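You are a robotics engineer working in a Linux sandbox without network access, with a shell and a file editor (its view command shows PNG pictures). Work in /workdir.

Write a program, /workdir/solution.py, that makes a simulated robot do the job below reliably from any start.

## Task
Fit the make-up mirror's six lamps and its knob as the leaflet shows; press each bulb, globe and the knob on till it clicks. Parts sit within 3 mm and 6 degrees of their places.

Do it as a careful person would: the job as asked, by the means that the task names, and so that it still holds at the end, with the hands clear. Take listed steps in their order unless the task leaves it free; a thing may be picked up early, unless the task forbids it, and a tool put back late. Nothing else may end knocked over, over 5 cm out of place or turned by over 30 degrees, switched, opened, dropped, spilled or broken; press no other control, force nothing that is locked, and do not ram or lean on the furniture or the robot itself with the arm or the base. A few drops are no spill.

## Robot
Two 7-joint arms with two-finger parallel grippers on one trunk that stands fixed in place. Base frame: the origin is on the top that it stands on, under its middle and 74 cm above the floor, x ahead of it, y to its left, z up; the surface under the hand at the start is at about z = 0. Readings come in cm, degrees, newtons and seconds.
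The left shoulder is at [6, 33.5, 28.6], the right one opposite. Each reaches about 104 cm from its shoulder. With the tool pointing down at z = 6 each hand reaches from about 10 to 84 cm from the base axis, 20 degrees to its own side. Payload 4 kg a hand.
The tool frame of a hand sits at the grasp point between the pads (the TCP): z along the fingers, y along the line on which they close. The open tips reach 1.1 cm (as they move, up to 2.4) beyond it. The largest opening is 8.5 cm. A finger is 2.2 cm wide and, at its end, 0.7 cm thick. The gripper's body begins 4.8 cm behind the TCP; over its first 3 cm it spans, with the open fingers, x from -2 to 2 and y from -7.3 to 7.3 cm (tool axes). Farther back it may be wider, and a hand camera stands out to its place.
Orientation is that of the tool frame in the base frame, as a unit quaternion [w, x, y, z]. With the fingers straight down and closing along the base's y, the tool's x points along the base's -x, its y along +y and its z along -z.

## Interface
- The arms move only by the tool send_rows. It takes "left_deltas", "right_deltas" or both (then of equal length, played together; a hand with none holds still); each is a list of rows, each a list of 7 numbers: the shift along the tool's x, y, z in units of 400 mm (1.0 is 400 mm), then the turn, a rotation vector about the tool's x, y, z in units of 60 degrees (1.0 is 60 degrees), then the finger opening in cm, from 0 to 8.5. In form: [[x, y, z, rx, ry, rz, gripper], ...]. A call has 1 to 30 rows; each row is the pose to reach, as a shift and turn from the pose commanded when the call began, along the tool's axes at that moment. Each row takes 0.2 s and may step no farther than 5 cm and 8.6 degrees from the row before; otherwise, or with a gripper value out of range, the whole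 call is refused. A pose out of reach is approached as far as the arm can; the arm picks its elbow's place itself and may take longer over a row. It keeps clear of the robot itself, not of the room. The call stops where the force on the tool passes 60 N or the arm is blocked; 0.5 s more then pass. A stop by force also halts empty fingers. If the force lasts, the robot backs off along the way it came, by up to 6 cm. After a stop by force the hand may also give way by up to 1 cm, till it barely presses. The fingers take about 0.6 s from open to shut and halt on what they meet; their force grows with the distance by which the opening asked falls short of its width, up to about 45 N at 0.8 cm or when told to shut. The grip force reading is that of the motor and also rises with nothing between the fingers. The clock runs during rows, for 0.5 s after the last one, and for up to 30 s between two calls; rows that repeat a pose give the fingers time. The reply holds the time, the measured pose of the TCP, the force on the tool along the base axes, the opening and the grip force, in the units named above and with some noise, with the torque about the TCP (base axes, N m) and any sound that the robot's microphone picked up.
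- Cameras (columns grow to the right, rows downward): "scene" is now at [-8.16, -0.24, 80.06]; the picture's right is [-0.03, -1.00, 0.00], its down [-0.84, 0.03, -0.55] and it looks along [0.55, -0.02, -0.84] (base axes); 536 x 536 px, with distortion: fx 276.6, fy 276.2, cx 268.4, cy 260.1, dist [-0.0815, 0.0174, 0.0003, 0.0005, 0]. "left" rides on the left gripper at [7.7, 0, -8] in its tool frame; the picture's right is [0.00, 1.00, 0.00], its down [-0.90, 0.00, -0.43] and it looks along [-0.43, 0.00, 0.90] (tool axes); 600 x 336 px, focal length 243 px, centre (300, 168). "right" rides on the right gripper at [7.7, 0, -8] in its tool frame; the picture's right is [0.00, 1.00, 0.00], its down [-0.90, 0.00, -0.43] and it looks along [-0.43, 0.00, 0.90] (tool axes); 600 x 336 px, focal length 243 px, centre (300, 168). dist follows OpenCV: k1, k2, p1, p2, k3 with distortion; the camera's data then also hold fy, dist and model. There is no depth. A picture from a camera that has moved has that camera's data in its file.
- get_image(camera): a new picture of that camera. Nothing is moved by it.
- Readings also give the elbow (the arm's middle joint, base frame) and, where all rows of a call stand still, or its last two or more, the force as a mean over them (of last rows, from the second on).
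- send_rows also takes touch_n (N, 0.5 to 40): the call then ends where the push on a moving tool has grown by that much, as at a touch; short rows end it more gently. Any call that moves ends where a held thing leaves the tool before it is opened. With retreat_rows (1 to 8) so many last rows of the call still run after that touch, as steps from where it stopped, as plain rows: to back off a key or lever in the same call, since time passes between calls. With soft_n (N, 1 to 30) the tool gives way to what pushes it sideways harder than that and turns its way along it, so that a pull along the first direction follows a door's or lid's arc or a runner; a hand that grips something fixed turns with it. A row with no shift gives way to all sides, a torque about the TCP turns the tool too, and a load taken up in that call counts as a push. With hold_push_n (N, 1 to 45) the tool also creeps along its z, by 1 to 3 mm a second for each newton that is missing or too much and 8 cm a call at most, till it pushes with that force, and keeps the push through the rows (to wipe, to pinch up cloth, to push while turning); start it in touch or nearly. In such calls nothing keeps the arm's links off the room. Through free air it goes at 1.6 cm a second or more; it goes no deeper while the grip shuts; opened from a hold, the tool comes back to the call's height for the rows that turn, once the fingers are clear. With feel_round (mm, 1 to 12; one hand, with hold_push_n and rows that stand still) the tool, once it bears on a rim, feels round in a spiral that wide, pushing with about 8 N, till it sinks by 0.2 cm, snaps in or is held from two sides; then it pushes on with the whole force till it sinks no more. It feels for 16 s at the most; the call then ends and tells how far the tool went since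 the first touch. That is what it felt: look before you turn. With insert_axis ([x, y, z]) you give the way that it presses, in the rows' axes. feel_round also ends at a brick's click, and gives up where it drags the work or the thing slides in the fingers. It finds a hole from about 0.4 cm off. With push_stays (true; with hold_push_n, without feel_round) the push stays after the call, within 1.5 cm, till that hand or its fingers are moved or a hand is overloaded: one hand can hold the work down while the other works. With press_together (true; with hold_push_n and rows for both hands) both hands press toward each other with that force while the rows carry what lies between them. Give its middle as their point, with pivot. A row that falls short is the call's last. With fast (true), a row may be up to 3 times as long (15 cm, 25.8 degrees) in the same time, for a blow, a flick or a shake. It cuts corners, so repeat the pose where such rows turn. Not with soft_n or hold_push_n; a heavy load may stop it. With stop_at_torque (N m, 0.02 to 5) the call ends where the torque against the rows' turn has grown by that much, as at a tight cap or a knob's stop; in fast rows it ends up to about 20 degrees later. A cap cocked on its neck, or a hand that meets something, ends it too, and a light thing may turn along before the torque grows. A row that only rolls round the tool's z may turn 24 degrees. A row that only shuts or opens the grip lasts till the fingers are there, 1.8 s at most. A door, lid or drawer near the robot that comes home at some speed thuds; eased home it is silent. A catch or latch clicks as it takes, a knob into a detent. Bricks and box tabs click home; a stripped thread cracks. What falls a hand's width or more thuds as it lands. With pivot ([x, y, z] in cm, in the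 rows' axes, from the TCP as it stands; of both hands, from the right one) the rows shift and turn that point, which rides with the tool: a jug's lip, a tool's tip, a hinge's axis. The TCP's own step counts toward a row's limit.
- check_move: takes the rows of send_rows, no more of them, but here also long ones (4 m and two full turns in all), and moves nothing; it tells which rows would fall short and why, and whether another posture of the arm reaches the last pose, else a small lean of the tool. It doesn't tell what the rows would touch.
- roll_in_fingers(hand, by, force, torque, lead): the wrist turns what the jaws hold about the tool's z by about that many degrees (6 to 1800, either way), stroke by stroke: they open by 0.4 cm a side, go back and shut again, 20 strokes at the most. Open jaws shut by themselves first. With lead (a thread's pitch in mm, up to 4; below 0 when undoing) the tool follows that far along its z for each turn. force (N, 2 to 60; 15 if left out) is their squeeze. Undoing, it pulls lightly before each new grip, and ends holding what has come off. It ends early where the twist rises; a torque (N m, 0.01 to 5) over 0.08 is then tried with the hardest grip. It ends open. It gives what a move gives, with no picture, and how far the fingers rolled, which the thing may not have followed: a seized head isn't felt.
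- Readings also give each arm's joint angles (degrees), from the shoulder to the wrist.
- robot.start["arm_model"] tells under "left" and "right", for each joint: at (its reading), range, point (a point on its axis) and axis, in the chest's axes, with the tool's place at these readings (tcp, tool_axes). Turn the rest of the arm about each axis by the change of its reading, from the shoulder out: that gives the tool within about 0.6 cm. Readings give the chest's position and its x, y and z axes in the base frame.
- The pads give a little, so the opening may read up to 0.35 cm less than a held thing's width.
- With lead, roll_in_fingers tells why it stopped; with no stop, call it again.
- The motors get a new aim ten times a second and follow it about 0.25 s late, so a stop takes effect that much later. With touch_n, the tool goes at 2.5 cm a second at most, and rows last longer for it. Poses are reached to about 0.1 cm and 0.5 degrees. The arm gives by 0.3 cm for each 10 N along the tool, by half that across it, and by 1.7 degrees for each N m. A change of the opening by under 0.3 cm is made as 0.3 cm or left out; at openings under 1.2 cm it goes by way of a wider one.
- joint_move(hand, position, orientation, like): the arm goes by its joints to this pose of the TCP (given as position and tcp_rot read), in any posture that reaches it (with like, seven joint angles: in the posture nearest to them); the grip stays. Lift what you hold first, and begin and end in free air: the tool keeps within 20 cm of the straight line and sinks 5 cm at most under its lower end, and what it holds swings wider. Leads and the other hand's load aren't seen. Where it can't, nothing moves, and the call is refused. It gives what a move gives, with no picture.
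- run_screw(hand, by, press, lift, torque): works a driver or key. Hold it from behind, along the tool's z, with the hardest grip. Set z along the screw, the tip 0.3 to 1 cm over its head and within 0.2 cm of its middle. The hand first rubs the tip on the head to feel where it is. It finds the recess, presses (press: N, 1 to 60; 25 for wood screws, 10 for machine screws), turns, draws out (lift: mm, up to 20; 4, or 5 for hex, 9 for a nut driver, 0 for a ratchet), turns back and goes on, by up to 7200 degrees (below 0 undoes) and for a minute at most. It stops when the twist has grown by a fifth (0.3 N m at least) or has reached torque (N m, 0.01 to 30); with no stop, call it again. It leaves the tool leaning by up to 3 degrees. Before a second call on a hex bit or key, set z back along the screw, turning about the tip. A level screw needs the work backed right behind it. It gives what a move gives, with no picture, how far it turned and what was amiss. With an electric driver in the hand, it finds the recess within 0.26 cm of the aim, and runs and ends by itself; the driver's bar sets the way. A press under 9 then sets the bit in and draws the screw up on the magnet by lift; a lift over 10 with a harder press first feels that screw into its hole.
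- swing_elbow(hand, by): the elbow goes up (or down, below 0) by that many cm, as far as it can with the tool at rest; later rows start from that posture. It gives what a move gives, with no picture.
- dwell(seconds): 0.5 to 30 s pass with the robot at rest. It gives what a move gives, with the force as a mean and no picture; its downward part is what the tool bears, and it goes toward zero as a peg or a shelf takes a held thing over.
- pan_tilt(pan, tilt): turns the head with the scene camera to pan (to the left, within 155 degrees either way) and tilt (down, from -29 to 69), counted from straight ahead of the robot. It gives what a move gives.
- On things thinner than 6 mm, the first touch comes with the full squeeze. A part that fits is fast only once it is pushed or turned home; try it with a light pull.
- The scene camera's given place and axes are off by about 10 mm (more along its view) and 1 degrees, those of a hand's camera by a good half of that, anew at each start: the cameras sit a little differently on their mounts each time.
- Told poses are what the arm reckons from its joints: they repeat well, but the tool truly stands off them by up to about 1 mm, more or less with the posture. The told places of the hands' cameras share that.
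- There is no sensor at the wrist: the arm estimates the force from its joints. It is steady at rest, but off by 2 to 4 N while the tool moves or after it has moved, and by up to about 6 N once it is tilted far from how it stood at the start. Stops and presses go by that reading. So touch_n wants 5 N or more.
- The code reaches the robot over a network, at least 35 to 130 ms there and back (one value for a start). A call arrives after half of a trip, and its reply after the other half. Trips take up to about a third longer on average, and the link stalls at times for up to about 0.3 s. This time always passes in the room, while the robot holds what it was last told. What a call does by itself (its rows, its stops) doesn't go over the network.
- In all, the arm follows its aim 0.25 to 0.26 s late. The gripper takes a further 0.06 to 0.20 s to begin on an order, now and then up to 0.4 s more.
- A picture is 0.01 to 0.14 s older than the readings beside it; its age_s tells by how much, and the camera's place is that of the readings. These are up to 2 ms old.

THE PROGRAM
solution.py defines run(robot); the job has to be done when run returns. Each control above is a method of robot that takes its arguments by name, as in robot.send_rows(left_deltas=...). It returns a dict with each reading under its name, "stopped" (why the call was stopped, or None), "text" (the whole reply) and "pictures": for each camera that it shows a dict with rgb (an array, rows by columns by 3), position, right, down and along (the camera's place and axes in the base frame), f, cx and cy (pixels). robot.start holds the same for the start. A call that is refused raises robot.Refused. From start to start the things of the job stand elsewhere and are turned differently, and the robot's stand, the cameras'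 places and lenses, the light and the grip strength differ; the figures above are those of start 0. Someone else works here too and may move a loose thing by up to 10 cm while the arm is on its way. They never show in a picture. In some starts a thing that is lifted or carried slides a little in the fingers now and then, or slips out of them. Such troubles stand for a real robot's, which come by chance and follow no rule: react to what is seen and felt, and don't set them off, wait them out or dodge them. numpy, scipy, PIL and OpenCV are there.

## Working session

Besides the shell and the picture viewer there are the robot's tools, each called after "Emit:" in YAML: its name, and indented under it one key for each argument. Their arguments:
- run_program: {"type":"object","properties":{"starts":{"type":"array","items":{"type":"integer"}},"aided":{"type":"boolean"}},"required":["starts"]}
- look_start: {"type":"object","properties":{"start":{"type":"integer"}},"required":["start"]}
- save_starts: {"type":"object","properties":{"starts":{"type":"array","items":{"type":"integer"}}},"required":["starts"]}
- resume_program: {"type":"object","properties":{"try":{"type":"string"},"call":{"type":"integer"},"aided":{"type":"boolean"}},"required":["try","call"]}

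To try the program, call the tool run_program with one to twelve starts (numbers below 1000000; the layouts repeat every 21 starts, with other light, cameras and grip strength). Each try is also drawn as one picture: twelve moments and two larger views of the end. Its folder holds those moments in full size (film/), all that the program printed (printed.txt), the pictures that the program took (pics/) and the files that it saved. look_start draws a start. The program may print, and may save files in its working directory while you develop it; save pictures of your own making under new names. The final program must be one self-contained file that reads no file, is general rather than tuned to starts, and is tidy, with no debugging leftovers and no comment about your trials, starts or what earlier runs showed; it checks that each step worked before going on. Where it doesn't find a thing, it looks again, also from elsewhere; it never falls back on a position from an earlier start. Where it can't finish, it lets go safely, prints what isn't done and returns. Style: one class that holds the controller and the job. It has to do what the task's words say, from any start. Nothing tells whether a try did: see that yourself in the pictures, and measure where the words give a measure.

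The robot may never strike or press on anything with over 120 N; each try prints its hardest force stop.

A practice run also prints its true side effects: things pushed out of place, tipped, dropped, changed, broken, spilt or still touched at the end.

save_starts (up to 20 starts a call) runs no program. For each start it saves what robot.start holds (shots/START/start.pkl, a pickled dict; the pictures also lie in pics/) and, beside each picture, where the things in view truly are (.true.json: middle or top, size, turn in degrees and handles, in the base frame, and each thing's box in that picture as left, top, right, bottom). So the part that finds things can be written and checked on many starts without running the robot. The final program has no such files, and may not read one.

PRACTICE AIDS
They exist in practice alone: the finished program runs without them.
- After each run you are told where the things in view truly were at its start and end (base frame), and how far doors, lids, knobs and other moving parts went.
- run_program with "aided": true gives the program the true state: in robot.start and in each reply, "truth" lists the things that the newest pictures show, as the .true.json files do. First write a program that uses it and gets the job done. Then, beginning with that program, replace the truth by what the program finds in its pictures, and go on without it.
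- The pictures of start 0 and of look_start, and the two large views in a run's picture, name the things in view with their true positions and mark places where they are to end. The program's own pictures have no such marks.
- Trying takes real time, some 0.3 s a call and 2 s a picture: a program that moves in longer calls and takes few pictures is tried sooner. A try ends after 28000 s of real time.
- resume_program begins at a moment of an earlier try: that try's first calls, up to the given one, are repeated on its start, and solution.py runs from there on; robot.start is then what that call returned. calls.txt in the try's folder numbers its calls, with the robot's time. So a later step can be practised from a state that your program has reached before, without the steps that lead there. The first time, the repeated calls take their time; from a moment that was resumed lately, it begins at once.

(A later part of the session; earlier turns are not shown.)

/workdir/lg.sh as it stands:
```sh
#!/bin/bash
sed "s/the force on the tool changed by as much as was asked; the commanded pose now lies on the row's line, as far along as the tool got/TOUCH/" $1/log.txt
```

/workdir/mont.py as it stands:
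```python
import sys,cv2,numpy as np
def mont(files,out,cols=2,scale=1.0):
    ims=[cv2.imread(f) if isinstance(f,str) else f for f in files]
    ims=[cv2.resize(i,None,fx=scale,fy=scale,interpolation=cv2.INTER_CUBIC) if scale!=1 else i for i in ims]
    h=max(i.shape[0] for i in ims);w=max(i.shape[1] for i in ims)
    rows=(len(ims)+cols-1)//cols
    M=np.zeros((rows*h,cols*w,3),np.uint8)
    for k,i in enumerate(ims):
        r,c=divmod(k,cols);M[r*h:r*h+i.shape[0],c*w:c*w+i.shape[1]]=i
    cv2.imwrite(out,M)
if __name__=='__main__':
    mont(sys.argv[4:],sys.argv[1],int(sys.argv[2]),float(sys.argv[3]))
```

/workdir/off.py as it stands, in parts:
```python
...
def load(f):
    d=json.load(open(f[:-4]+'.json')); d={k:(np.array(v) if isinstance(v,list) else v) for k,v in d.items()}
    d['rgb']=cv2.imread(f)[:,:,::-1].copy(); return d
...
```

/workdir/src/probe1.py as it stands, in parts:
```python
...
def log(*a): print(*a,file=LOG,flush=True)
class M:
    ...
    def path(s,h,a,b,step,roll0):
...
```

```bash
cd /workdir && ./lg.sh $(ls -d runs/* | tail -1) | cut -c1-220
```

```text
58.0 right to [47.01  7.68 11.13] err [-0.03 -0.02 -0.07] [0. 0. 0.] F [0.2, 0.7, -0.3] w 0.0 28.3 j [ 47  46   5  74  -4  60 -42] pred [60. 61.] 45 {} 
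59.7 right to [47.01  7.68 10.13] err [-0.02  0.    0.58] [0. 0. 0.] F [0.4, 0.3, 1.4] w 0.0 28.2 j [ 47  46   5  74  -4  60 -42] pred [60. 60.] 45 {'touch_n': 5} stopped in row 6 (right hand): TOUCH
drift [0. 0. 0.] [ 0.2 -0.4  1.7] aim [0.02 0.   0.  ]
60.7 right to [46.96  7.63 10.31] err [0.04 0.05 0.39] [ 0.11 -0.23 -0.  ] F [0.0, -0.4, 6.5] w 0.0 27.7 j [ 47  46   5  74  -4  59 -42] pred [59. 60.] 45 {} 
drift [ 0.01  0.   -0.01] [-0.2 -1.1  6.8] aim [-0.03 -0.05 -0.4 ]
61.6 right to [46.91  7.57  9.91] err [0.1  0.13 0.78] [ 0.11 -0.34 -0.  ] F [-0.8, -1.5, 12.2] w 0.0 27.7 j [ 47  46   5  74  -4  59 -42] pred [59. 60.] 45 {} 
drift [ 0.02  0.02 -0.02] [-1.  -2.2 12.5] aim [-0.08 -0.11 -0.8 ]
62.6 right to [46.83  7.48  9.51] err [0.17 0.21 1.17] [ 0.34 -0.46 -0.  ] F [-0.6, -1.6, 17.7] w 0.0 27.8 j [ 47  46   5  75  -4  59 -42] pred [59. 59.] 45 {} 
drift [ 0.01  0.01 -0.03] [-0.8 -2.3 18. ] aim [-0.16 -0.2  -1.2 ]
63.5 right to [46.77  7.4   9.11] err [0.24 0.28 1.57] [ 0.57 -0.46  0.11] F [-1.4, -1.8, 23.3] w 0.0 28.0 j [ 47  46   5  75  -4  58 -42] pred [59. 59.] 45 {} 
drift [ 0.02  0.   -0.03] [-1.6 -2.5 23.6] aim [-0.22 -0.28 -1.6 ]
64.5 right to [46.69  7.33  8.71] err [0.3  0.37 1.95] [ 0.57 -0.8   0.11] F [-1.4, -1.8, 28.7] w 0.0 28.0 j [ 47  46   5  75  -4  58 -42] pred [59. 58.] 45 {} 
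drift [ 0.    0.02 -0.05] [-1.6 -2.5 29. ] aim [-0.3  -0.35 -2.  ]
65.5 right to [46.63  7.24  8.31] err [0.33 0.4  2.26] [ 0.57 -0.92  0.11] F [-1.7, -2.7, 32.6] w 0.0 27.7 j [ 47  46   5  76  -4  58 -42] pred [59. 58.] 45 {} heard: snap
66.6 right to [46.99  7.68 16.71] err [-0.02  0.01  0.03] [-0.23 -0.11  0.11] F [1.2, 1.3, -0.1] w 0.0 28.5 j [ 47  43   5  69  -4  68 -42] pred [61. 69.] 45 {} 
   TRUE pressed {'name': 'plug-in bulb', 'centre': [47.0, 7.7, 6.3], 'size': [1.6, 1.6, 3.9], 'yaw': 90.0, 'tilt': 0, 'foot_top_z': [4.3, 8.2]}
```

```bash
cd /workdir && cat > src/vlab.py <<'E'
import numpy as np, cv2, pickle
from numpy.linalg import inv, norm
from scipy.spatial.transform import Rotation
from scipy.optimize import least_squares
from scipy import ndimage
np.set_printoptions(precision=2,suppress=True,linewidth=200)
def shift(x=0,y=0,z=0):
    T=np.eye(4); T[:3,3]=x,y,z; return T
def turn(x=0,y=0,z=0):
    T=np.eye(4); T[:3,:3]=Rotation.from_rotvec([x,y,z],degrees=True).as_matrix(); return T
def apply(T,P): return np.asarray(P)@T[:3,:3].T+T[:3,3]
def told(p):
    T=shift(*p['position']); T[:3,:3]=Rotation.from_matrix(np.array([p['right'],p['down'],p['along']]).T).as_matrix(); return T
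def project(p,C,P):
    q=apply(inv(C),P); return q[...,:2]/q[...,2:]*p['f']+[p['cx'],p['cy']]
def ground(p,C,uv,z):
    d=np.concatenate([(np.asarray(uv)-[p['cx'],p['cy']])/p['f'],np.ones_like(uv[...,:1])],-1)@C[:3,:3].T
    return C[:3,3]+d*((z-C[2,3])/d[...,2:])
SLOTS=np.array([[x,y,5.2] for y in (13.7,-13.7) for x in (-9,0,9)])
def slots(rgb):
    g=rgb.min(2).astype(np.float32)
    cl=cv2.morphologyEx(g,cv2.MORPH_CLOSE,cv2.getStructuringElement(cv2.MORPH_ELLIPSE,(15,15)))
    lab,n=ndimage.label((g<.7*cl)&(cl>110)); out=[]
    for i,box in enumerate(ndimage.find_objects(lab),1):
        if min(box[0].start,box[1].start)<4 or box[0].stop>332 or box[1].stop>596: continue
        box=tuple(slice(b.start-4,b.stop+4) for b in box); m=lab[box]==i
        if not 8<=m.sum()<=600: continue
        mm=ndimage.binary_dilation(m,iterations=2); ring=ndimage.binary_dilation(mm)&~mm
        c=rgb[box][ring].astype(float); w=np.median(g[box][ring])
        if np.percentile(c.min(1)/c.max(1),25)<.78 or np.percentile(c.min(1),15)<.65*w or w<110: continue
        v,u=ndimage.center_of_mass(np.clip((w-g[box])/(w-g[box][m].min())/.7-.15,0,1)*mm)
        out.append([u+box[1].start,v+box[0].start])
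    return np.array(out).reshape(-1,2)
def calib(pics,M0):
    obs=[]
    for p in pics:
        uv=slots(p['rgb']); P=ground(p,told(p),uv,5.2)
        for k,s in enumerate(apply(M0,SLOTS)):
            d=norm(P-s,axis=1)
            if len(d) and d.min()<2: obs.append((p,told(p),k,uv[d.argmin()]))
    def res(x):
        fix=shift(*x[:3])@turn(*x[3:6]); S=apply(M0@shift(*x[6:8])@turn(z=x[8]),SLOTS)
        return np.concatenate([project(p,C@fix,S[k])-uv for p,C,k,uv in obs]+[x[:6]*.2])
    r=least_squares(res,np.zeros(9),loss='soft_l1',f_scale=.4)
    return shift(*r.x[:3])@turn(*r.x[3:6]),r,len(obs)
Y0={1:-6,2:-6,3:-6,4:4,5:4,7:-6}
E
python3 - <<'E'
import sys; sys.path.insert(0,'src')
from vlab import *
cal={}
for s in (1,2,3,4,5,7):
    d=pickle.load(open(f'runs/011_start{s}/data.pkl','rb'))
    T=[t for t in d[-1][3]]
    ys=[t['centre'][1] for e in d for t in e[3] if 'mirror' in t['name']]
    y0=ys[0] if ys else Y0[s]
    for h in ('left','right'):
        fix,r,n=calib([t[2] for t in d if t[1]==h and t[0] in('cal','survey')],shift(47,y0)); cal[s,h]=fix
        print(s,y0,h,n,r.x,np.abs(r.fun[:-6]).mean().round(2),np.abs(r.fun[:-6]).max().round(2))
    cal[s]=y0
pickle.dump(cal,open('src/cal011.pkl','wb'))
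print({t['name'] for e in d for t in e[3]})
print([t for e in d for t in e[3] if 'tray' in t['name'] or 'leaf' in t['name']][:4])
E
```

```text
1 -6.0 left 21 [ 0.07  0.14  0.29 -0.48  0.32  0.07 -0.02 -0.01  0.02] 0.39 8.46
1 -6.0 right 20 [-0.22  0.18  0.66  0.74  0.33  0.05 -0.01  0.   -0.03] 0.16 0.48
2 -6.0 left 20 [ 0.27  0.22 -0.65 -0.16  0.24 -0.36  0.01  0.   -0.04] 0.14 0.53
2 -6.0 right 20 [ 0.12  0.77 -0.99 -0.57  0.09  0.21  0.   -0.01 -0.1 ] 0.13 0.35
3 -6.0 left 21 [-0.6   0.18 -1.37 -0.09 -0.55  0.04 -0.01 -0.01  0.05] 0.16 0.68
3 -6.0 right 20 [ 0.09  0.02  0.86  0.37  0.11 -0.16  0.01  0.   -0.06] 0.54 10.05
4 4.0 left 26 [-0.61 -0.36 -0.67 -0.16  0.08  0.43 -0.04 -0.01 -0.07] 0.19 0.66
4 4.0 right 20 [-0.28 -0.78  0.71 -0.46 -0.26  0.24  0.07 -0.03 -0.25] 1.88 22.17
5 -1.0 left 20 [-0.32  0.24 -0.04  0.01  0.55  0.34 -0.05  0.03  0.07] 0.16 0.61
5 -1.0 right 20 [ 0.24  0.1  -0.26 -0.43  0.6  -0.25 -0.01  0.01 -0.02] 0.22 1.0
7 -6.0 left 20 [-0.42  0.31 -1.41 -0.29  0.7   0.06  0.02  0.01  0.06] 0.14 0.57
7 -6.0 right 20 [-0.49 -0.33 -1.24 -0.3   0.13  0.27 -0.07 -0.03 -0.06] 0.17 0.43
{'opal globe', 'mirror leaflet', 'teal tray', 'dimmer knob', 'lamp collar', 'plug-in bulb', 'mirror frame', 'purple tray'}
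[{'name': 'mirror leaflet', 'centre': [16.0, -3.4, 13.3], 'size': [42.0, 19.3, 26.5], 'yaw': 91.0, 'tilt': 0, 'foot_top_z': [0.0, 26.5]}, {'name': 'teal tray', 'centre': [47.7, -39.0, 0.8], 'size': [21.0, 30.0, 1.5], 'yaw': 90.0, 'tilt': 0, 'foot_top_z': [0.0, 1.5]}, {'name': 'teal tray', 'centre': [47.7, -39.0, 0.8], 'size': [21.0, 30.0, 1.5], 'yaw': 90.0, 'tilt': 0, 'foot_top_z': [0.0, 1.5]}, {'name': 'mirror leaflet', 'centre': [16.0, -3.4, 13.3], 'size': [42.0, 19.3, 26.5], 'yaw': 91.0, 'tilt': 0, 'foot_top_z': [0.0, 26.5]}]/workdir/src/vlab.py:30: RuntimeWarning: invalid value encountered in divide
  if np.percentile(c.min(1)/c.max(1),25)<.78 or np.percentile(c.min(1),15)<.65*w or w<110: continue
```

```bash
cd /workdir && python3 - <<'E'
import sys; sys.path.insert(0,'src')
from vlab import *
cal=pickle.load(open('src/cal011.pkl','rb'))
S=800; im=np.full((S,2*S,3),255,np.uint8)
col={'table':(0,160,0),'purple':(160,0,120),'teal':(160,160,0),'pink':(180,100,255),'globe':(0,0,0),'bulb':(0,200,255),'collar':(0,80,160),'knob':(0,0,255)}
stats={k:[] for k in col}
for s in (1,2,3,5,7):
    y0=cal[s]
    for tag,h,p,T,_,w in pickle.load(open(f'runs/011_start{s}/data.pkl','rb')):
        C=told(p)@cal[s,h]; rgb=cv2.blur(p['rgb'],(3,3)).astype(float)+4
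        def samp(P):
            uv=np.round(project(p,C,np.array(P,float).reshape(-1,3))).astype(int); ok=(uv[:,0]>0)&(uv[:,0]<600)&(uv[:,1]>0)&(uv[:,1]<200)
            return rgb[uv[ok,1],uv[ok,0]]
        a=np.linspace(0,6.28,12)
        D={'table':samp([[x,y0+y,0] for x in range(28,64,2) for y in (-20,20,-47,-52,52)]),'purple':samp([[x,y0+y,.5] for x in (40,48,56) for y in (24,28,35)]),'teal':samp([[x,y0-y,.5] for x in (40,48,56,59) for y in (24,28,35)]),'pink':samp([[x,y0+y,3.2] for x in (35,42,51,59) for y in (-16,16,-11,11)])}
        for k in ('globe','bulb','collar','knob'):
            L=[]
            for t in T:
                if k in t['name']:
                    c=np.array(t['centre'])
                    if k=='globe': L+=[samp(c+[0,0,.3]+np.c_[1.5*np.cos(a),1.5*np.sin(a),0*a])]
                    if k=='bulb' and t['tilt']<10: L+=[samp([c+[0,0,1.5],c+[0,0,.8]])]
                    if k=='collar': L+=[samp(c+[0,0,.5]+np.c_[1.75*np.cos(a),1.75*np.sin(a),0*a])]
                    if k=='knob': L+=[samp(c+[0,0,.9]+np.c_[.6*np.cos(a),.6*np.sin(a),0*a])]
            D[k]=np.concatenate(L) if L else np.zeros((0,3))
        ch=lambda c:np.log(c[...,[0,2]]/c[...,1:2])
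        if len(D['table'])<5: continue
        t0=np.median(ch(D['table']),0)
        for k,c in D.items():
            if not len(c): continue
            stats[k].append(np.r_[np.median(c,0),np.median(ch(c),0),np.median(ch(c),0)-t0])
            for j,q in enumerate((ch(c),ch(c)-t0)):
                for u,v in q: cv2.circle(im,(int(j*S+S/2+u*300),int(S/3-v*300)),1,col[k],-1)
for j in (0,1):
    for g in np.arange(-1.5,1.1,.5):
        cv2.line(im,(int(j*S+S/2+g*300),0),(int(j*S+S/2+g*300),S),(200,200,200)); cv2.line(im,(j*S,int(S/3-g*300)),(j*S+S,int(S/3-g*300)),(200,200,200))
cv2.imwrite('v/a.png',im)
for k,v in stats.items(): v=np.array(v); print(k,len(v)); print(np.percentile(v,[3,50,97],axis=0))
E
```

```text
table 111
[[108.3  116.5  110.3   -0.18  -0.13   0.     0.  ]
 [152.   171.5  154.5   -0.13  -0.1    0.     0.  ]
 [189.7  217.5  195.35   0.07  -0.     0.     0.  ]]
purple 24
[[ 55.3   44.76  72.14   0.14   0.42   0.03   0.48]
 [ 72.5   60.5  100.     0.18   0.49   0.3    0.57]
 [105.51  91.27 149.37   0.26   0.54   0.34   0.63]]
teal 65
[[ 48.92  93.84  96.    -0.74   0.01  -0.77   0.06]
 [ 62.   118.   123.    -0.66   0.04  -0.55   0.14]
 [ 73.54 142.   151.54  -0.5    0.07  -0.41   0.15]]
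pink 78
[[177.13 113.78 124.89   0.32   0.06   0.32   0.11]
 [212.5  143.25 156.5    0.38   0.09   0.5    0.2 ]
 [244.22 171.34 191.34   0.47   0.14   0.55   0.22]]
globe 46
[[172.1  180.4  178.35  -0.05  -0.04  -0.09   0.01]
 [226.25 232.25 232.5   -0.    -0.     0.13   0.09]
 [258.   258.32 258.65   0.05   0.03   0.15   0.12]]
bulb 41
[[156.2  131.4   37.     0.    -1.39   0.08  -1.3 ]
 [241.5  217.    72.     0.11  -1.12   0.21  -1.01]
 [259.   258.4  108.7    0.21  -0.83   0.29  -0.74]]
collar 67
[[ 65.45  49.    19.     0.07  -0.94   0.14  -0.87]
 [152.5  126.    56.     0.19  -0.79   0.31  -0.7 ]
 [225.37 207.51 113.52   0.27  -0.62   0.38  -0.52]]
knob 3
[[142.4  116.27  47.28   0.04  -0.91   0.19  -0.78]
 [227.   191.    83.     0.17  -0.83   0.33  -0.73]
 [256.14 245.99 123.42   0.21  -0.69   0.33  -0.62]]
```

View /workdir/v/a.png

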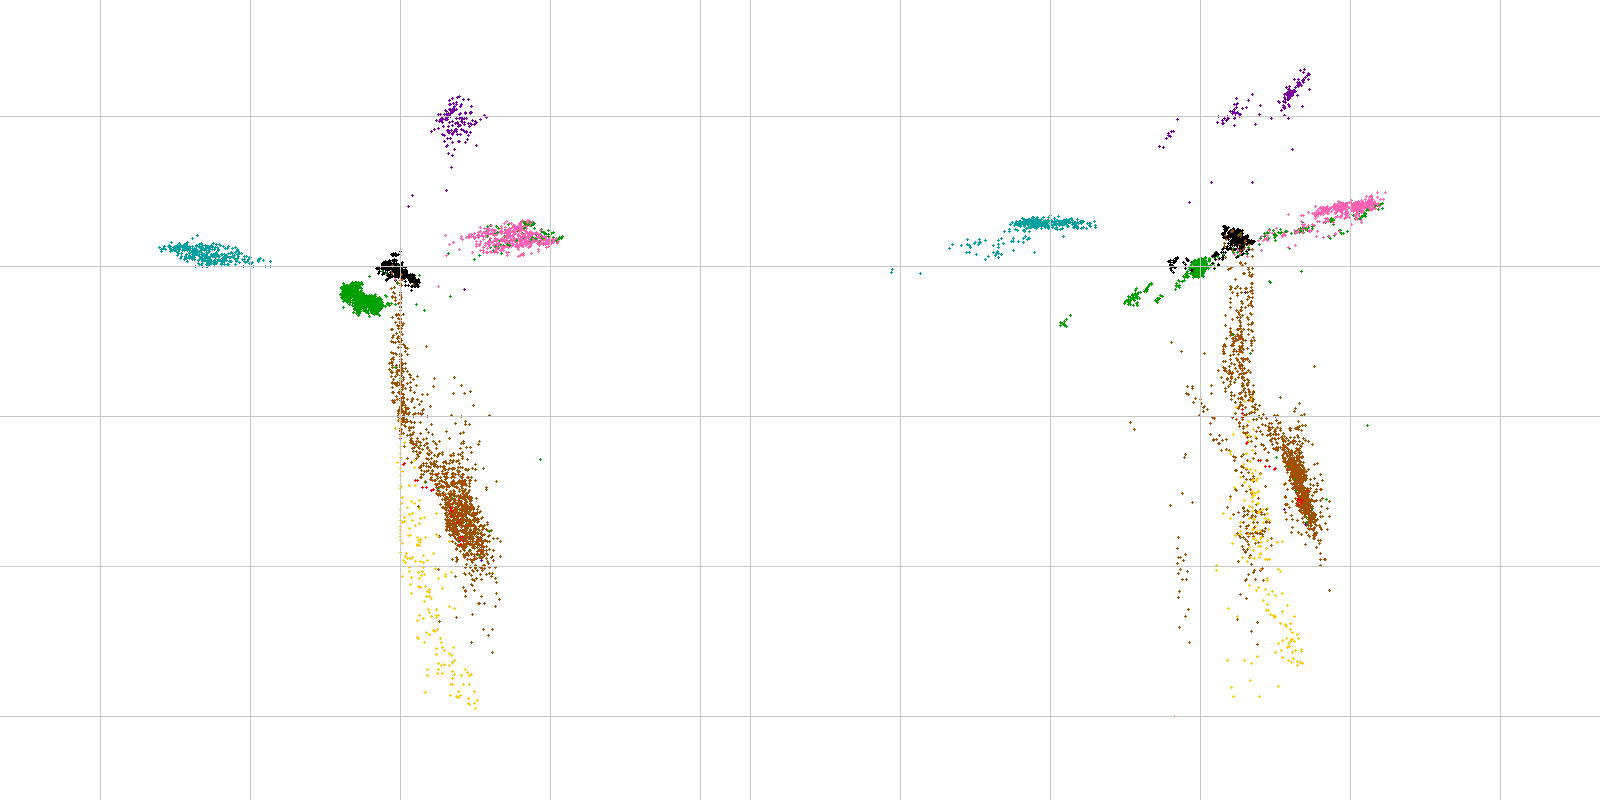

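```bash
cd /workdir && cat >> src/vlab.py <<'E'
from types import SimpleNamespace as NS
def ramp(x,a,b): return np.clip((x-a)/(b-a),0,1)
def tips(w): return np.interp(w,[0,1.6,4.4,6.5,8.5],[2.38,2.42,2.17,1.75,1.06])
def rings(*levels,n=32):
    a=np.linspace(0,2*np.pi,n,endpoint=False)
    return np.concatenate([np.c_[r*np.cos(a),r*np.sin(a),z+0*a] for z,r in levels])
def lattice(xs,ys,zs): return np.stack(np.meshgrid(xs,ys,zs,indexing='ij'),-1).reshape(-1,3).astype(float)
TABLE=np.array([-.12,-.10])
def colours(rgb):
    c=cv2.GaussianBlur(rgb.astype(np.float32),(0,0),.7)+8
    ch=np.log(c[...,::2]/c[...,1:2]); light=c.max(2)
    t=(norm(ch-TABLE,axis=2)<.09)&(light>90)&(light<240)&(ch.sum(2)<-.12)
    if t.mean()>.03: ch=ch-(np.median(ch[t],0)-TABLE).astype(np.float32)
    u,v=ch[...,0],ch[...,1]; green,heat=-(u+v)/2,(u-v)/2
    blown=ramp(c[...,:2].min(2),245,260)
    return dict(warm=ramp(-v+.2*blown,.22,.5)*ramp(u,-.25,-.1),
        white=ramp(abs(green),.09,.04)*ramp(abs(heat),.14,.07)*ramp(light,50,80),
        table=ramp(green,.04,.08)*ramp(abs(heat),.12,.06)*ramp(light,50,80),
        tray=np.maximum(ramp(v,.15,.35),ramp(-u,.25,.45)*ramp(v,-.2,-.1)),
        pink=ramp(u,.12,.28)*ramp(abs(v-.09),.2,.12))
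def finger(w):
    t,h=tips(w),w/2
    return [np.concatenate([lattice([-1.1,0,1.1],[h,h+.75],[t]),lattice([-1.1,0,1.1],[h,h+.8],[t-1.8,t-3.2])]),
            np.concatenate([lattice([-1.4,0,1.4],[h,h+1.5],[t-3.7]),lattice([-1.4,0,1.4],[h+1.6,h+3.2],[t-4.5]),lattice([-2,0,2],[1,3,5,6.9],[-5.3])])]
def view(p,fix,hand,w):
    V=NS(C=told(p)@fix,p=p,maps=colours(p['rgb']))
    free=np.ones(p['rgb'].shape[:2],np.uint8)
    for side in (1,-1):
        for P in finger(w):
            cv2.fillConvexPoly(free,cv2.convexHull(project(p,V.C,apply(hand,P*[1,side,1])).astype(np.int32)),0)
    V.maps['free']=cv2.erode(free,np.ones((5,5),np.uint8)).astype(np.float32)
    return V
def load(s,run='011'):
    cal=pickle.load(open('/workdir/src/cal011.pkl','rb')); out=[]
    for tag,h,p,T,H,w in pickle.load(open(f'/workdir/runs/{run}_start{s}/data.pkl','rb')):
        if isinstance(H,tuple): P,R=H; H=shift(*P); H[:3,:3]=R
        V=view(p,cal[s,h],H,w); V.tag,V.hand,V.truth,V.H,V.y0=tag,h,T,H,cal[s]; out.append(V)
    return out
def show(V):
    m=V.maps; o=np.stack([m['white']+m['tray']*.5,np.maximum(m['white'],m['warm']*.8)+m['table']*.35,np.maximum(m['white'],m['warm'])+m['pink']*.5],-1)*(.5+.5*m['free'][...,None])
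    return (np.clip(o,0,1)*255).astype(np.uint8)
E
python3 - <<'E'
import sys; sys.path.insert(0,'src')
from vlab import *
from mont import mont
A=load(1);B=load(3);C=load(7);D=load(5);E=load(2,'012')
L=[A[6],B[6],D[6],C[13],C[17],C[21],E[2],E[4],C[25]]
mont([x for k in range(0,9,3) for x in [V.p['rgb'][:,:,::-1] for V in L[k:k+3]]+[show(V) for V in L[k:k+3]]],'v/a.png',3)
E
```

```text
(no output)
```

View /workdir/v/a.png

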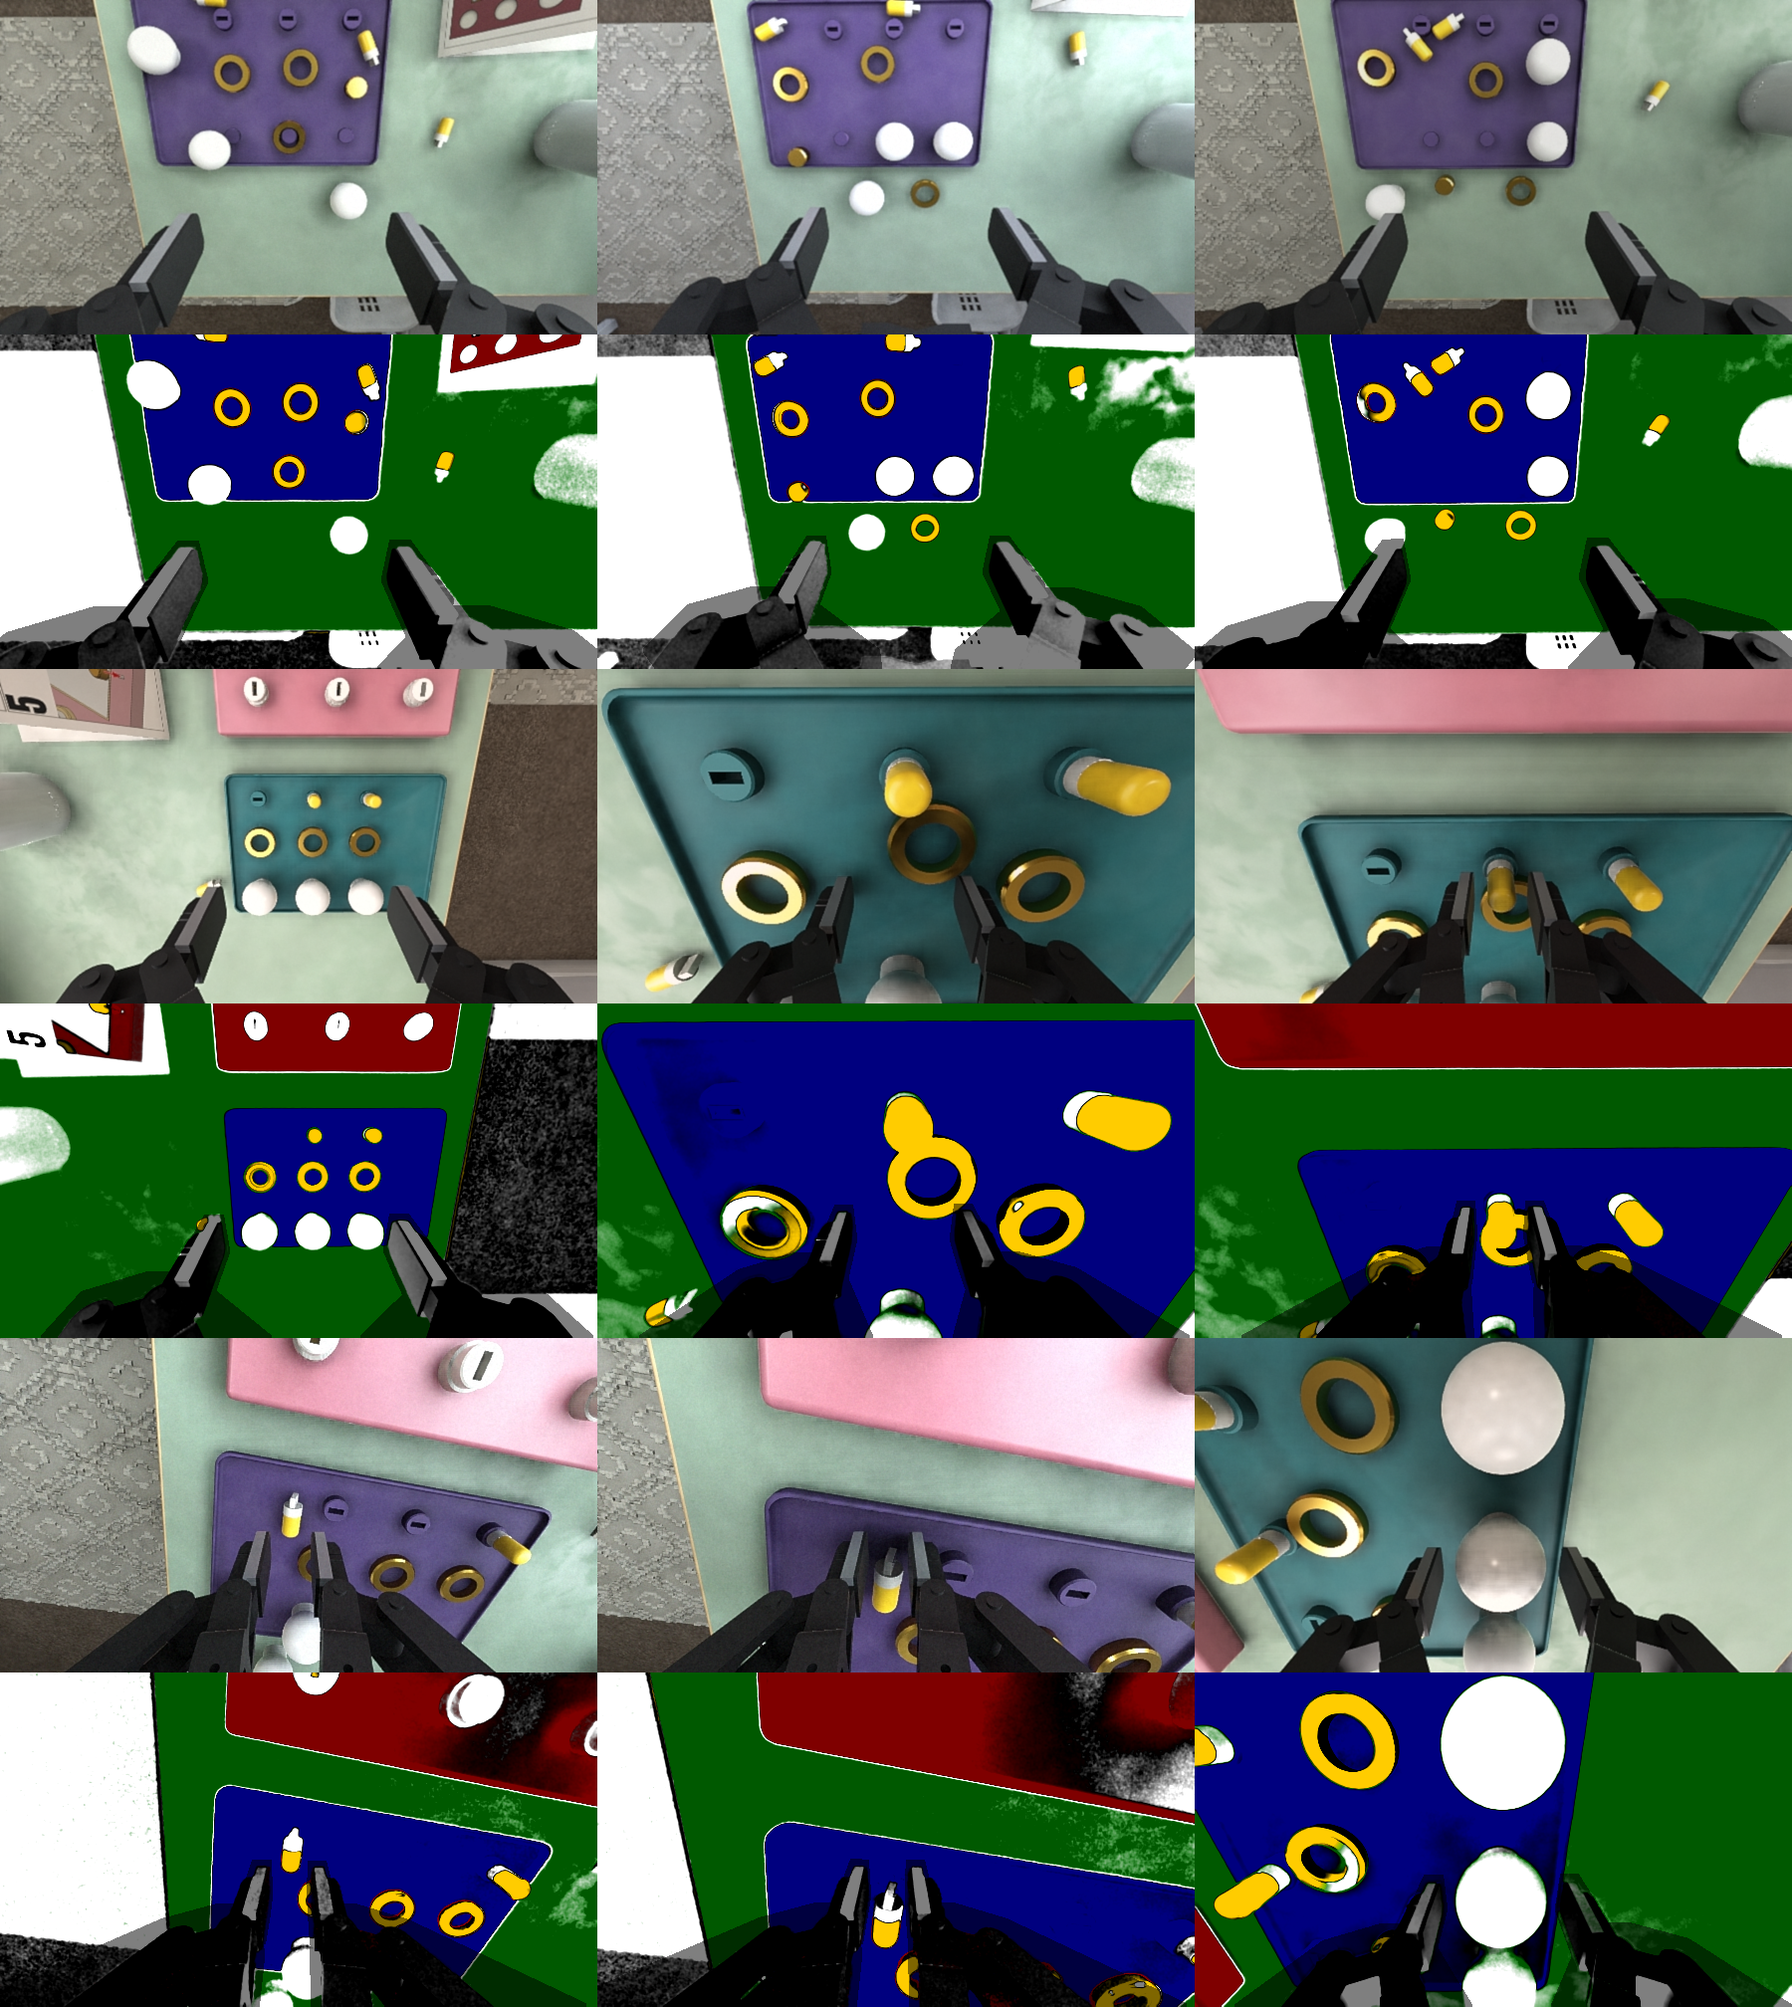

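```bash
cd /workdir && python3 - <<'E'
s=open('src/vlab.py').read()
a=s.index("    blown=ramp"); b=s.index("def view(")
s=s[:a]+'''    warm=ramp(-v,.22,.5)*ramp(u,-.25,-.1)
    return dict(yellow=warm,brass=np.maximum(warm,ramp(c[...,:2].min(2),235,255)*ramp(u,-.06,-.03)),
        white=ramp(abs(green),.09,.03)*ramp(abs(heat),.14,.07)*ramp(light,50,80),
        table=ramp(green,.03,.08)*ramp(abs(heat),.12,.06)*ramp(light,50,80),
        tray=np.maximum(ramp(v,.1,.35),ramp(-u,.2,.45)*ramp(v,-.2,-.1)))
def finger(w):
    t,h=tips(w),w/2
    knuckle=lattice([-2,0,2],[1,3,5,6.9],[-5.3])
    joint=lattice([-1.4,0,1.4],[h,h+1.5],[t-3.7]); elbow=lattice([-1.4,0,1.4],[h+3.2],[t-4.5])
    return [lattice([-1.1,0,1.1],[h,h+.75],[t,t-1.8,t-3.6]),np.concatenate([joint,elbow]),np.concatenate([elbow,knuckle[knuckle[:,1]>h]])]
'''+s[b:]
s+='''
ball=[(3.05+2.42*np.sin(a),2.42*np.cos(a)) for a in np.radians(np.arange(-50,90,8))]
SHAPES={
 'collar':[('brass',1,.85,rings((.85,2.2),(1,2.05))),('brass',-1,.85,rings((.87,1.36)))],
 'knob':[('brass',1,0,rings((.1,1.3),(1.65,1.3),(1.8,1.15)))],
 'bulb':[('yellow',1,0,rings((1.7,.75),(3.55,.75),(3.8,.65),(3.9,.45)))],
 'lying':[('yellow',1,0,rings((1.7,.75),(3.55,.75),(3.8,.65),(3.9,.45))),('white',1,0,np.concatenate([rings((.9,.8),(1.7,.8)),lattice([-.5,.5],[-.22,.22],[0])]))],
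 'globe':[('white',1,0,rings(*ball,n=48))],
}
def sample(m,uv):
    q=uv.astype(np.float32).reshape(-1,uv.shape[-2],2)
    return cv2.remap(m,q,None,cv2.INTER_LINEAR).reshape(uv.shape[:-1])
def outlines(views,shape,pose,count=40):
    for V in views:
        q=apply(inv(V.C),pose[:3,3])
        if q[2]<4 or (abs(q[:2])>q[2]*np.array([1.4,.9])).any(): continue
        for colour,sign,wall,points in shape:
            P=apply(pose,points); uv=project(V.p,V.C,P)
            ring=cv2.convexHull(uv.astype(np.float32),returnPoints=False)[:,0]; ring=np.r_[ring,ring[0]]
            edge=np.diff(uv[ring],axis=0); length=norm(edge,axis=1)
            at=np.interp((np.arange(count)+.5)/count*length.sum(),np.r_[0,length.cumsum()],np.arange(len(ring))); k=at.astype(int)
            P=P[ring[k]]+(at-k)[:,None]*(P[ring[k+1]]-P[ring[k]])
            n=sign*edge[k,::-1]*[1,-1]/length[k,None]
            clean=((project(V.p,V.C,P-wall*pose[:3,2])-project(V.p,V.C,P))*n).sum(1)<1
            yield V,V.maps[colour],P[clean],n[clean],V.p['f']/q[2]
def contrast(views,shape,pose,offsets,gap=.25):
    total=seen=0
    for V,m,P,n,scale in outlines(views,shape,pose):
        uv=project(V.p,V.C,P+offsets[:,None]); d=n*max(gap*scale,1.5)
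        w=sample(V.maps['free'],uv-d)*sample(V.maps['free'],uv+d)
        total=total+(w*(sample(m,uv-d)-sample(m,uv+d))).sum(1); seen=seen+w.sum(1)
    return total/np.maximum(seen,20*len(shape))+np.zeros(len(offsets))
def refine(views,shape,pose,yaw=False,rounds=4,gap=.3):
    for _ in range(rounds):
        A,b,W=[],[],[]
        for V,m,P,n,scale in outlines(views,shape,pose):
            uv=project(V.p,V.C,P); t=np.linspace(-1,1,13)*max(gap*scale,3)
            line=uv+t[:,None,None]*n
            fall=np.clip(-np.diff(sample(m,line),axis=0),0,1)*sample(V.maps['free'],line).min(0)
            w=fall.sum(0); b.append((t[1:]+t[:-1])/2@fall**2/((fall**2).sum(0)+1e-9)); W.append(np.minimum(w,1))
            moves=[[1,0,0],[0,1,0],np.cross([0,0,1],P-pose[:3,3])*np.radians(10)*yaw]
            A.append(np.c_[np.stack([((project(V.p,V.C,P+.01*np.array(d))-uv)*n).sum(1)*100 for d in moves],1),np.ones(len(P))])
        if not A: break
        A,b,W=map(np.concatenate,(A,b,W)); x=np.zeros(4); w=W**2
        for _ in range(4):
            x=np.linalg.solve(A.T*w@A+np.diag([5,5,1,1]),A.T*w@b); w=W**2/(1+((A@x-b)/.7)**2)
        pose=shift(*pose[:3,3]+[x[0],x[1],0])@turn(z=10*x[2])@shift(*-pose[:3,3])@pose
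    return pose,x[3] if len(A) else 0
def locate(views,shape,pose,reach,yaw=False):
    g=np.arange(-reach,reach+.01,.2); offsets=lattice(g,g,[0])
    pose=shift(*offsets[contrast(views,shape,pose,offsets).argmax()])@pose
    pose,dil=refine(views,shape,pose,yaw)
    return pose,contrast(views,shape,pose,np.zeros((1,3)))[0],dil
HEIGHT=dict(collar=1,bulb=3.9,globe=5.4,knob=1.8)
def true_part(t):
    kind=t['name'].split()[-1]
    if kind not in HEIGHT: return None,None
    if t['tilt']>30: return 'lying',shift(*t['centre'])@turn(z=t['yaw']+90)@turn(y=90)@shift(z=-1.95)
    return kind,shift(*t['centre'][:2],t['foot_top_z'][0])
'''
open('src/vlab.py','w').write(s)
E
python3 - <<'E'
import sys,time; sys.path.insert(0,'src')
from vlab import *
import collections
R=collections.defaultdict(list); t0=time.time(); n=0
for s,run in [(s,'011') for s in (1,2,3,5,7)]+[(2,'012'),(4,'012')]:
    for V in load(s,run):
        if V.tag not in ('survey','hover','at','nadir','pre'): continue
        for t in V.truth:
            k,T=true_part(t)
            if k is None or T[2,3]>2: continue
            uv=project(V.p,V.C,np.array(t['centre']))
            near=norm(np.array(t['centre'][:2])-V.H[:2,3])<2.5 and V.tag!='survey'
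            if not near and not(40<uv[0]<560 and 30<uv[1]<185): continue
            if not near and V.tag not in('survey','nadir'): continue
            P,sc,dil=locate([V],SHAPES[k],shift(.3,-.25)@T,.8,k=='lying'); n+=1
            mid=np.array([0,0,1.95 if k=='lying' else 0]); e=apply(P,mid)-apply(T,mid)
            e=e@(T[:3,:3][:,[2,1]] if k=='lying' else V.H[:3,:2])
            R[k,V.tag].append([*e,Rotation.from_matrix((P@inv(T))[:3,:3]).as_rotvec(degrees=True)[2],sc,dil])
print(time.time()-t0,n)
for k in sorted(R):
    r=np.array(R[k]); print(k,len(r),'med',np.median(r,0),'sd',r.std(0),'max',abs(r[:,:3]).max(0),'minscore %.2f'%r[:,3].min())
E
```

```text
5.440937757492065 195
('bulb', 'at') 5 med [-0.1  -0.03  0.    0.91 -0.26] sd [0.04 0.04 0.   0.1  0.32] max [0.11 0.06 0.  ] minscore 0.71
('bulb', 'hover') 5 med [-0.07 -0.02  0.    0.99  0.17] sd [0.03 0.04 0.   0.1  0.16] max [0.09 0.12 0.  ] minscore 0.73
('bulb', 'survey') 17 med [-0.02 -0.02  0.    0.99  0.17] sd [0.03 0.05 0.   0.05 0.28] max [0.06 0.13 0.  ] minscore 0.80
('collar', 'at') 4 med [-0.06 -0.    0.    1.   -0.09] sd [0.05 0.03 0.   0.   0.18] max [0.09 0.05 0.  ] minscore 1.00
('collar', 'hover') 5 med [-0.02 -0.03  0.    1.   -0.14] sd [0.02 0.03 0.   0.   0.04] max [0.04 0.07 0.  ] minscore 0.99
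('collar', 'nadir') 5 med [-0.04  0.03  0.    0.97 -1.09] sd [0.03 0.02 0.   0.06 0.27] max [0.09 0.05 0.  ] minscore 0.86
('collar', 'survey') 62 med [-0.01 -0.02  0.    0.97 -0.2 ] sd [0.04 0.05 0.   0.11 0.38] max [0.13 0.14 0.  ] minscore 0.42
('globe', 'at') 5 med [-0.14  0.    0.    0.86 -0.89] sd [0.03 0.03 0.   0.02 0.19] max [0.19 0.07 0.  ] minscore 0.82
('globe', 'hover') 5 med [-0.08  0.02  0.    0.99  0.13] sd [0.02 0.05 0.   0.01 0.13] max [0.12 0.06 0.  ] minscore 0.98
('globe', 'survey') 51 med [-0.   -0.04  0.    1.    0.18] sd [0.04 0.07 0.   0.02 0.12] max [0.1  0.16 0.  ] minscore 0.91
('knob', 'survey') 2 med [ 0.03 -0.01  0.    0.82 -0.84] sd [0.02 0.05 0.   0.17 0.41] max [0.05 0.06 0.  ] minscore 0.65
('lying', 'at') 2 med [ 0.52  0.07  1.54  0.41 -0.73] sd [0.52 0.08 7.26 0.16 0.66] max [1.04 0.15 8.81] minscore 0.26
('lying', 'hover') 2 med [ 0.54 -0.02 -2.27  0.53  0.04] sd [0.56 0.03 4.3  0.29 0.22] max [1.1  0.05 6.57] minscore 0.24
('lying', 'nadir') 3 med [ 0.02 -0.01  6.05  0.5   0.28] sd [1.17 0.09 5.8  0.29 0.22] max [1.53 0.18 6.21] minscore 0.24
('lying', 'pre') 2 med [ 0.69 -0.07 -5.65  0.45 -0.01] sd [0.72 0.03 0.67 0.21 0.18] max [1.42 0.1  6.32] minscore 0.25
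('lying', 'survey') 20 med [ 0.02 -0.04  3.11  0.42  0.1 ] sd [1.09 0.15 5.68 0.29 0.42] max [ 1.76  0.25 13.3 ] minscore 0.10
```

```bash
cd /workdir && cat > /tmp/t1.py <<'E'
import sys,time; sys.path.insert(0,'/workdir/src')
from vlab import *
import collections
R=collections.defaultdict(list)
for s,run in [(s,'011') for s in (1,2,3,5,7)]+[(2,'012'),(4,'012')]:
    for V in load(s,run):
        if V.tag not in ('survey','hover','at','nadir','pre','cal'): continue
        for t in V.truth:
            k,T=true_part(t)
            if k is None or T[2,3]>2: continue
            c=np.array(t['centre']); uv=project(V.p,V.C,c)
            near=norm(c[:2]-V.H[:2,3])<2.5 and V.tag!='survey'
            if not near and not(60<uv[0]<540 and 30<uv[1]<185): continue
            Ts=[T]+([shift(*c)@turn(z=180)@shift(*-c)@T] if k=='lying' else [])
            (P,sc,dil),T=max([(locate([V],SHAPES[k],shift(.1,-.15)@T,.6,k=='lying'),T) for T in Ts],key=lambda a:a[0][1])
            if sc<.6: 
                if k=='lying': print('low',s,V.tag,c,sc)
                continue
            mid=np.array([0,0,1.95 if k=='lying' else 0]); e=apply(P,mid)-apply(T,mid)
            d=c-V.C[:3,3]; tan=d[:2]/-d[2]
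            R[k].append([*e[:2],*tan,norm(d),dil,sc,e@T[:3,2],Rotation.from_matrix((P@inv(T))[:3,:3]).as_rotvec(degrees=True)[2]])
for k,r in R.items():
    r=np.array(r); dz=(r[:,:2]*r[:,2:4]).sum()/(r[:,2:4]**2).sum()
    print(k,len(r),'dz %.3f'%dz,'res sd',(r[:,:2]-dz*r[:,2:4]).std(0),'dil cm/px',np.polyfit(243/r[:,4],r[:,5],1).round(3),'score',np.percentile(r[:,6],[0,10,50]),'along',r[:,7].mean().round(3),r[:,7].std().round(3),'yaw',r[:,8].mean().round(2),r[:,8].std().round(2))
E
python3 /tmp/t1.py
```

```text
low 3 cal [42.9 17.1  1.3] 0.40298891067504883
low 3 cal [42.9 17.1  1.3] 0.3699862062931061
low 2 at [55.1 20.5  1.3] 0.5705505609512329
low 4 at [40.9 27.9  1.3] 0.5382688641548157
collar 128 dz 0.050 res sd [0.05 0.06] dil cm/px [-0.01 -0.24] score [0.62 0.84 0.97] along 0.0 0.0 yaw 0.0 0.0
lying 34 dz 0.048 res sd [0.08 0.06] dil cm/px [ 0.01 -0.09] score [0.63 0.67 0.81] along 0.039 0.065 yaw 2.99 6.59
globe 71 dz 0.057 res sd [0.04 0.04] dil cm/px [-0.05  0.62] score [0.82 0.97 1.  ] along 0.0 0.0 yaw 0.0 0.0
bulb 89 dz 0.083 res sd [0.04 0.04] dil cm/px [ 0.02 -0.06] score [0.71 0.91 1.  ] along 0.0 0.0 yaw 0.0 0.0
knob 2 dz 0.073 res sd [0.04 0.03] dil cm/px [ 1.27 -9.77] score [0.65 0.68 0.82] along 0.0 0.0 yaw 0.0 0.0
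```

```bash
cd /workdir && cat >> src/vlab.py <<'E'
def overlay(V,shape,pose,half=3.2,size=300):
    c=apply(pose,[0,0,1.9]) ; u=project(V.p,V.C,c); k=size/2/(half*V.p['f']/norm(c-V.C[:3,3]))
    M=np.array([[k,0,size/2-k*u[0]],[0,k,size/2-k*u[1]]]); im=cv2.warpAffine(V.p['rgb'][:,:,::-1].copy(),M,(size,size),flags=cv2.INTER_CUBIC)
    for _,m,P,n,s in outlines([V],shape,pose):
        for q in project(V.p,V.C,P)*k+M[:,2]: cv2.circle(im,tuple(np.round(q).astype(int)),1,(0,0,255),-1)
    return im
E
python3 - <<'E'
import sys,time; sys.path.insert(0,'/workdir/src')
from vlab import *
from mont import mont
ims=[]
for s,run in [(2,'012'),(4,'012')]+[(s,'011') for s in (1,3,5)]:
    for V in load(s,run):
        if V.tag not in ('survey','hover','at','nadir','pre','cal'): continue
        for t in V.truth:
            k,T=true_part(t)
            if k!='lying' or T[2,3]>2: continue
            c=np.array(t['centre']); uv=project(V.p,V.C,c)
            near=norm(c[:2]-V.H[:2,3])<2.5 and V.tag!='survey'
            if not near and not(60<uv[0]<540 and 30<uv[1]<185): continue
            Ts=[T,shift(*c)@turn(z=180)@shift(*-c)@T]
            P,sc,dil=max([locate([V],SHAPES[k],T,.6,True) for T in Ts],key=lambda a:a[1])
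            im=overlay(V,SHAPES[k],P); cv2.putText(im,'%d %s %.2f %.1f'%(s,V.tag,sc,np.degrees(np.arctan2(P[1,2],P[0,2]))),(3,15),0,.55,(0,0,0),2); ims.append(im)
mont(ims[:24],'v/a.png',6)
E
```

```text
(no output)
```

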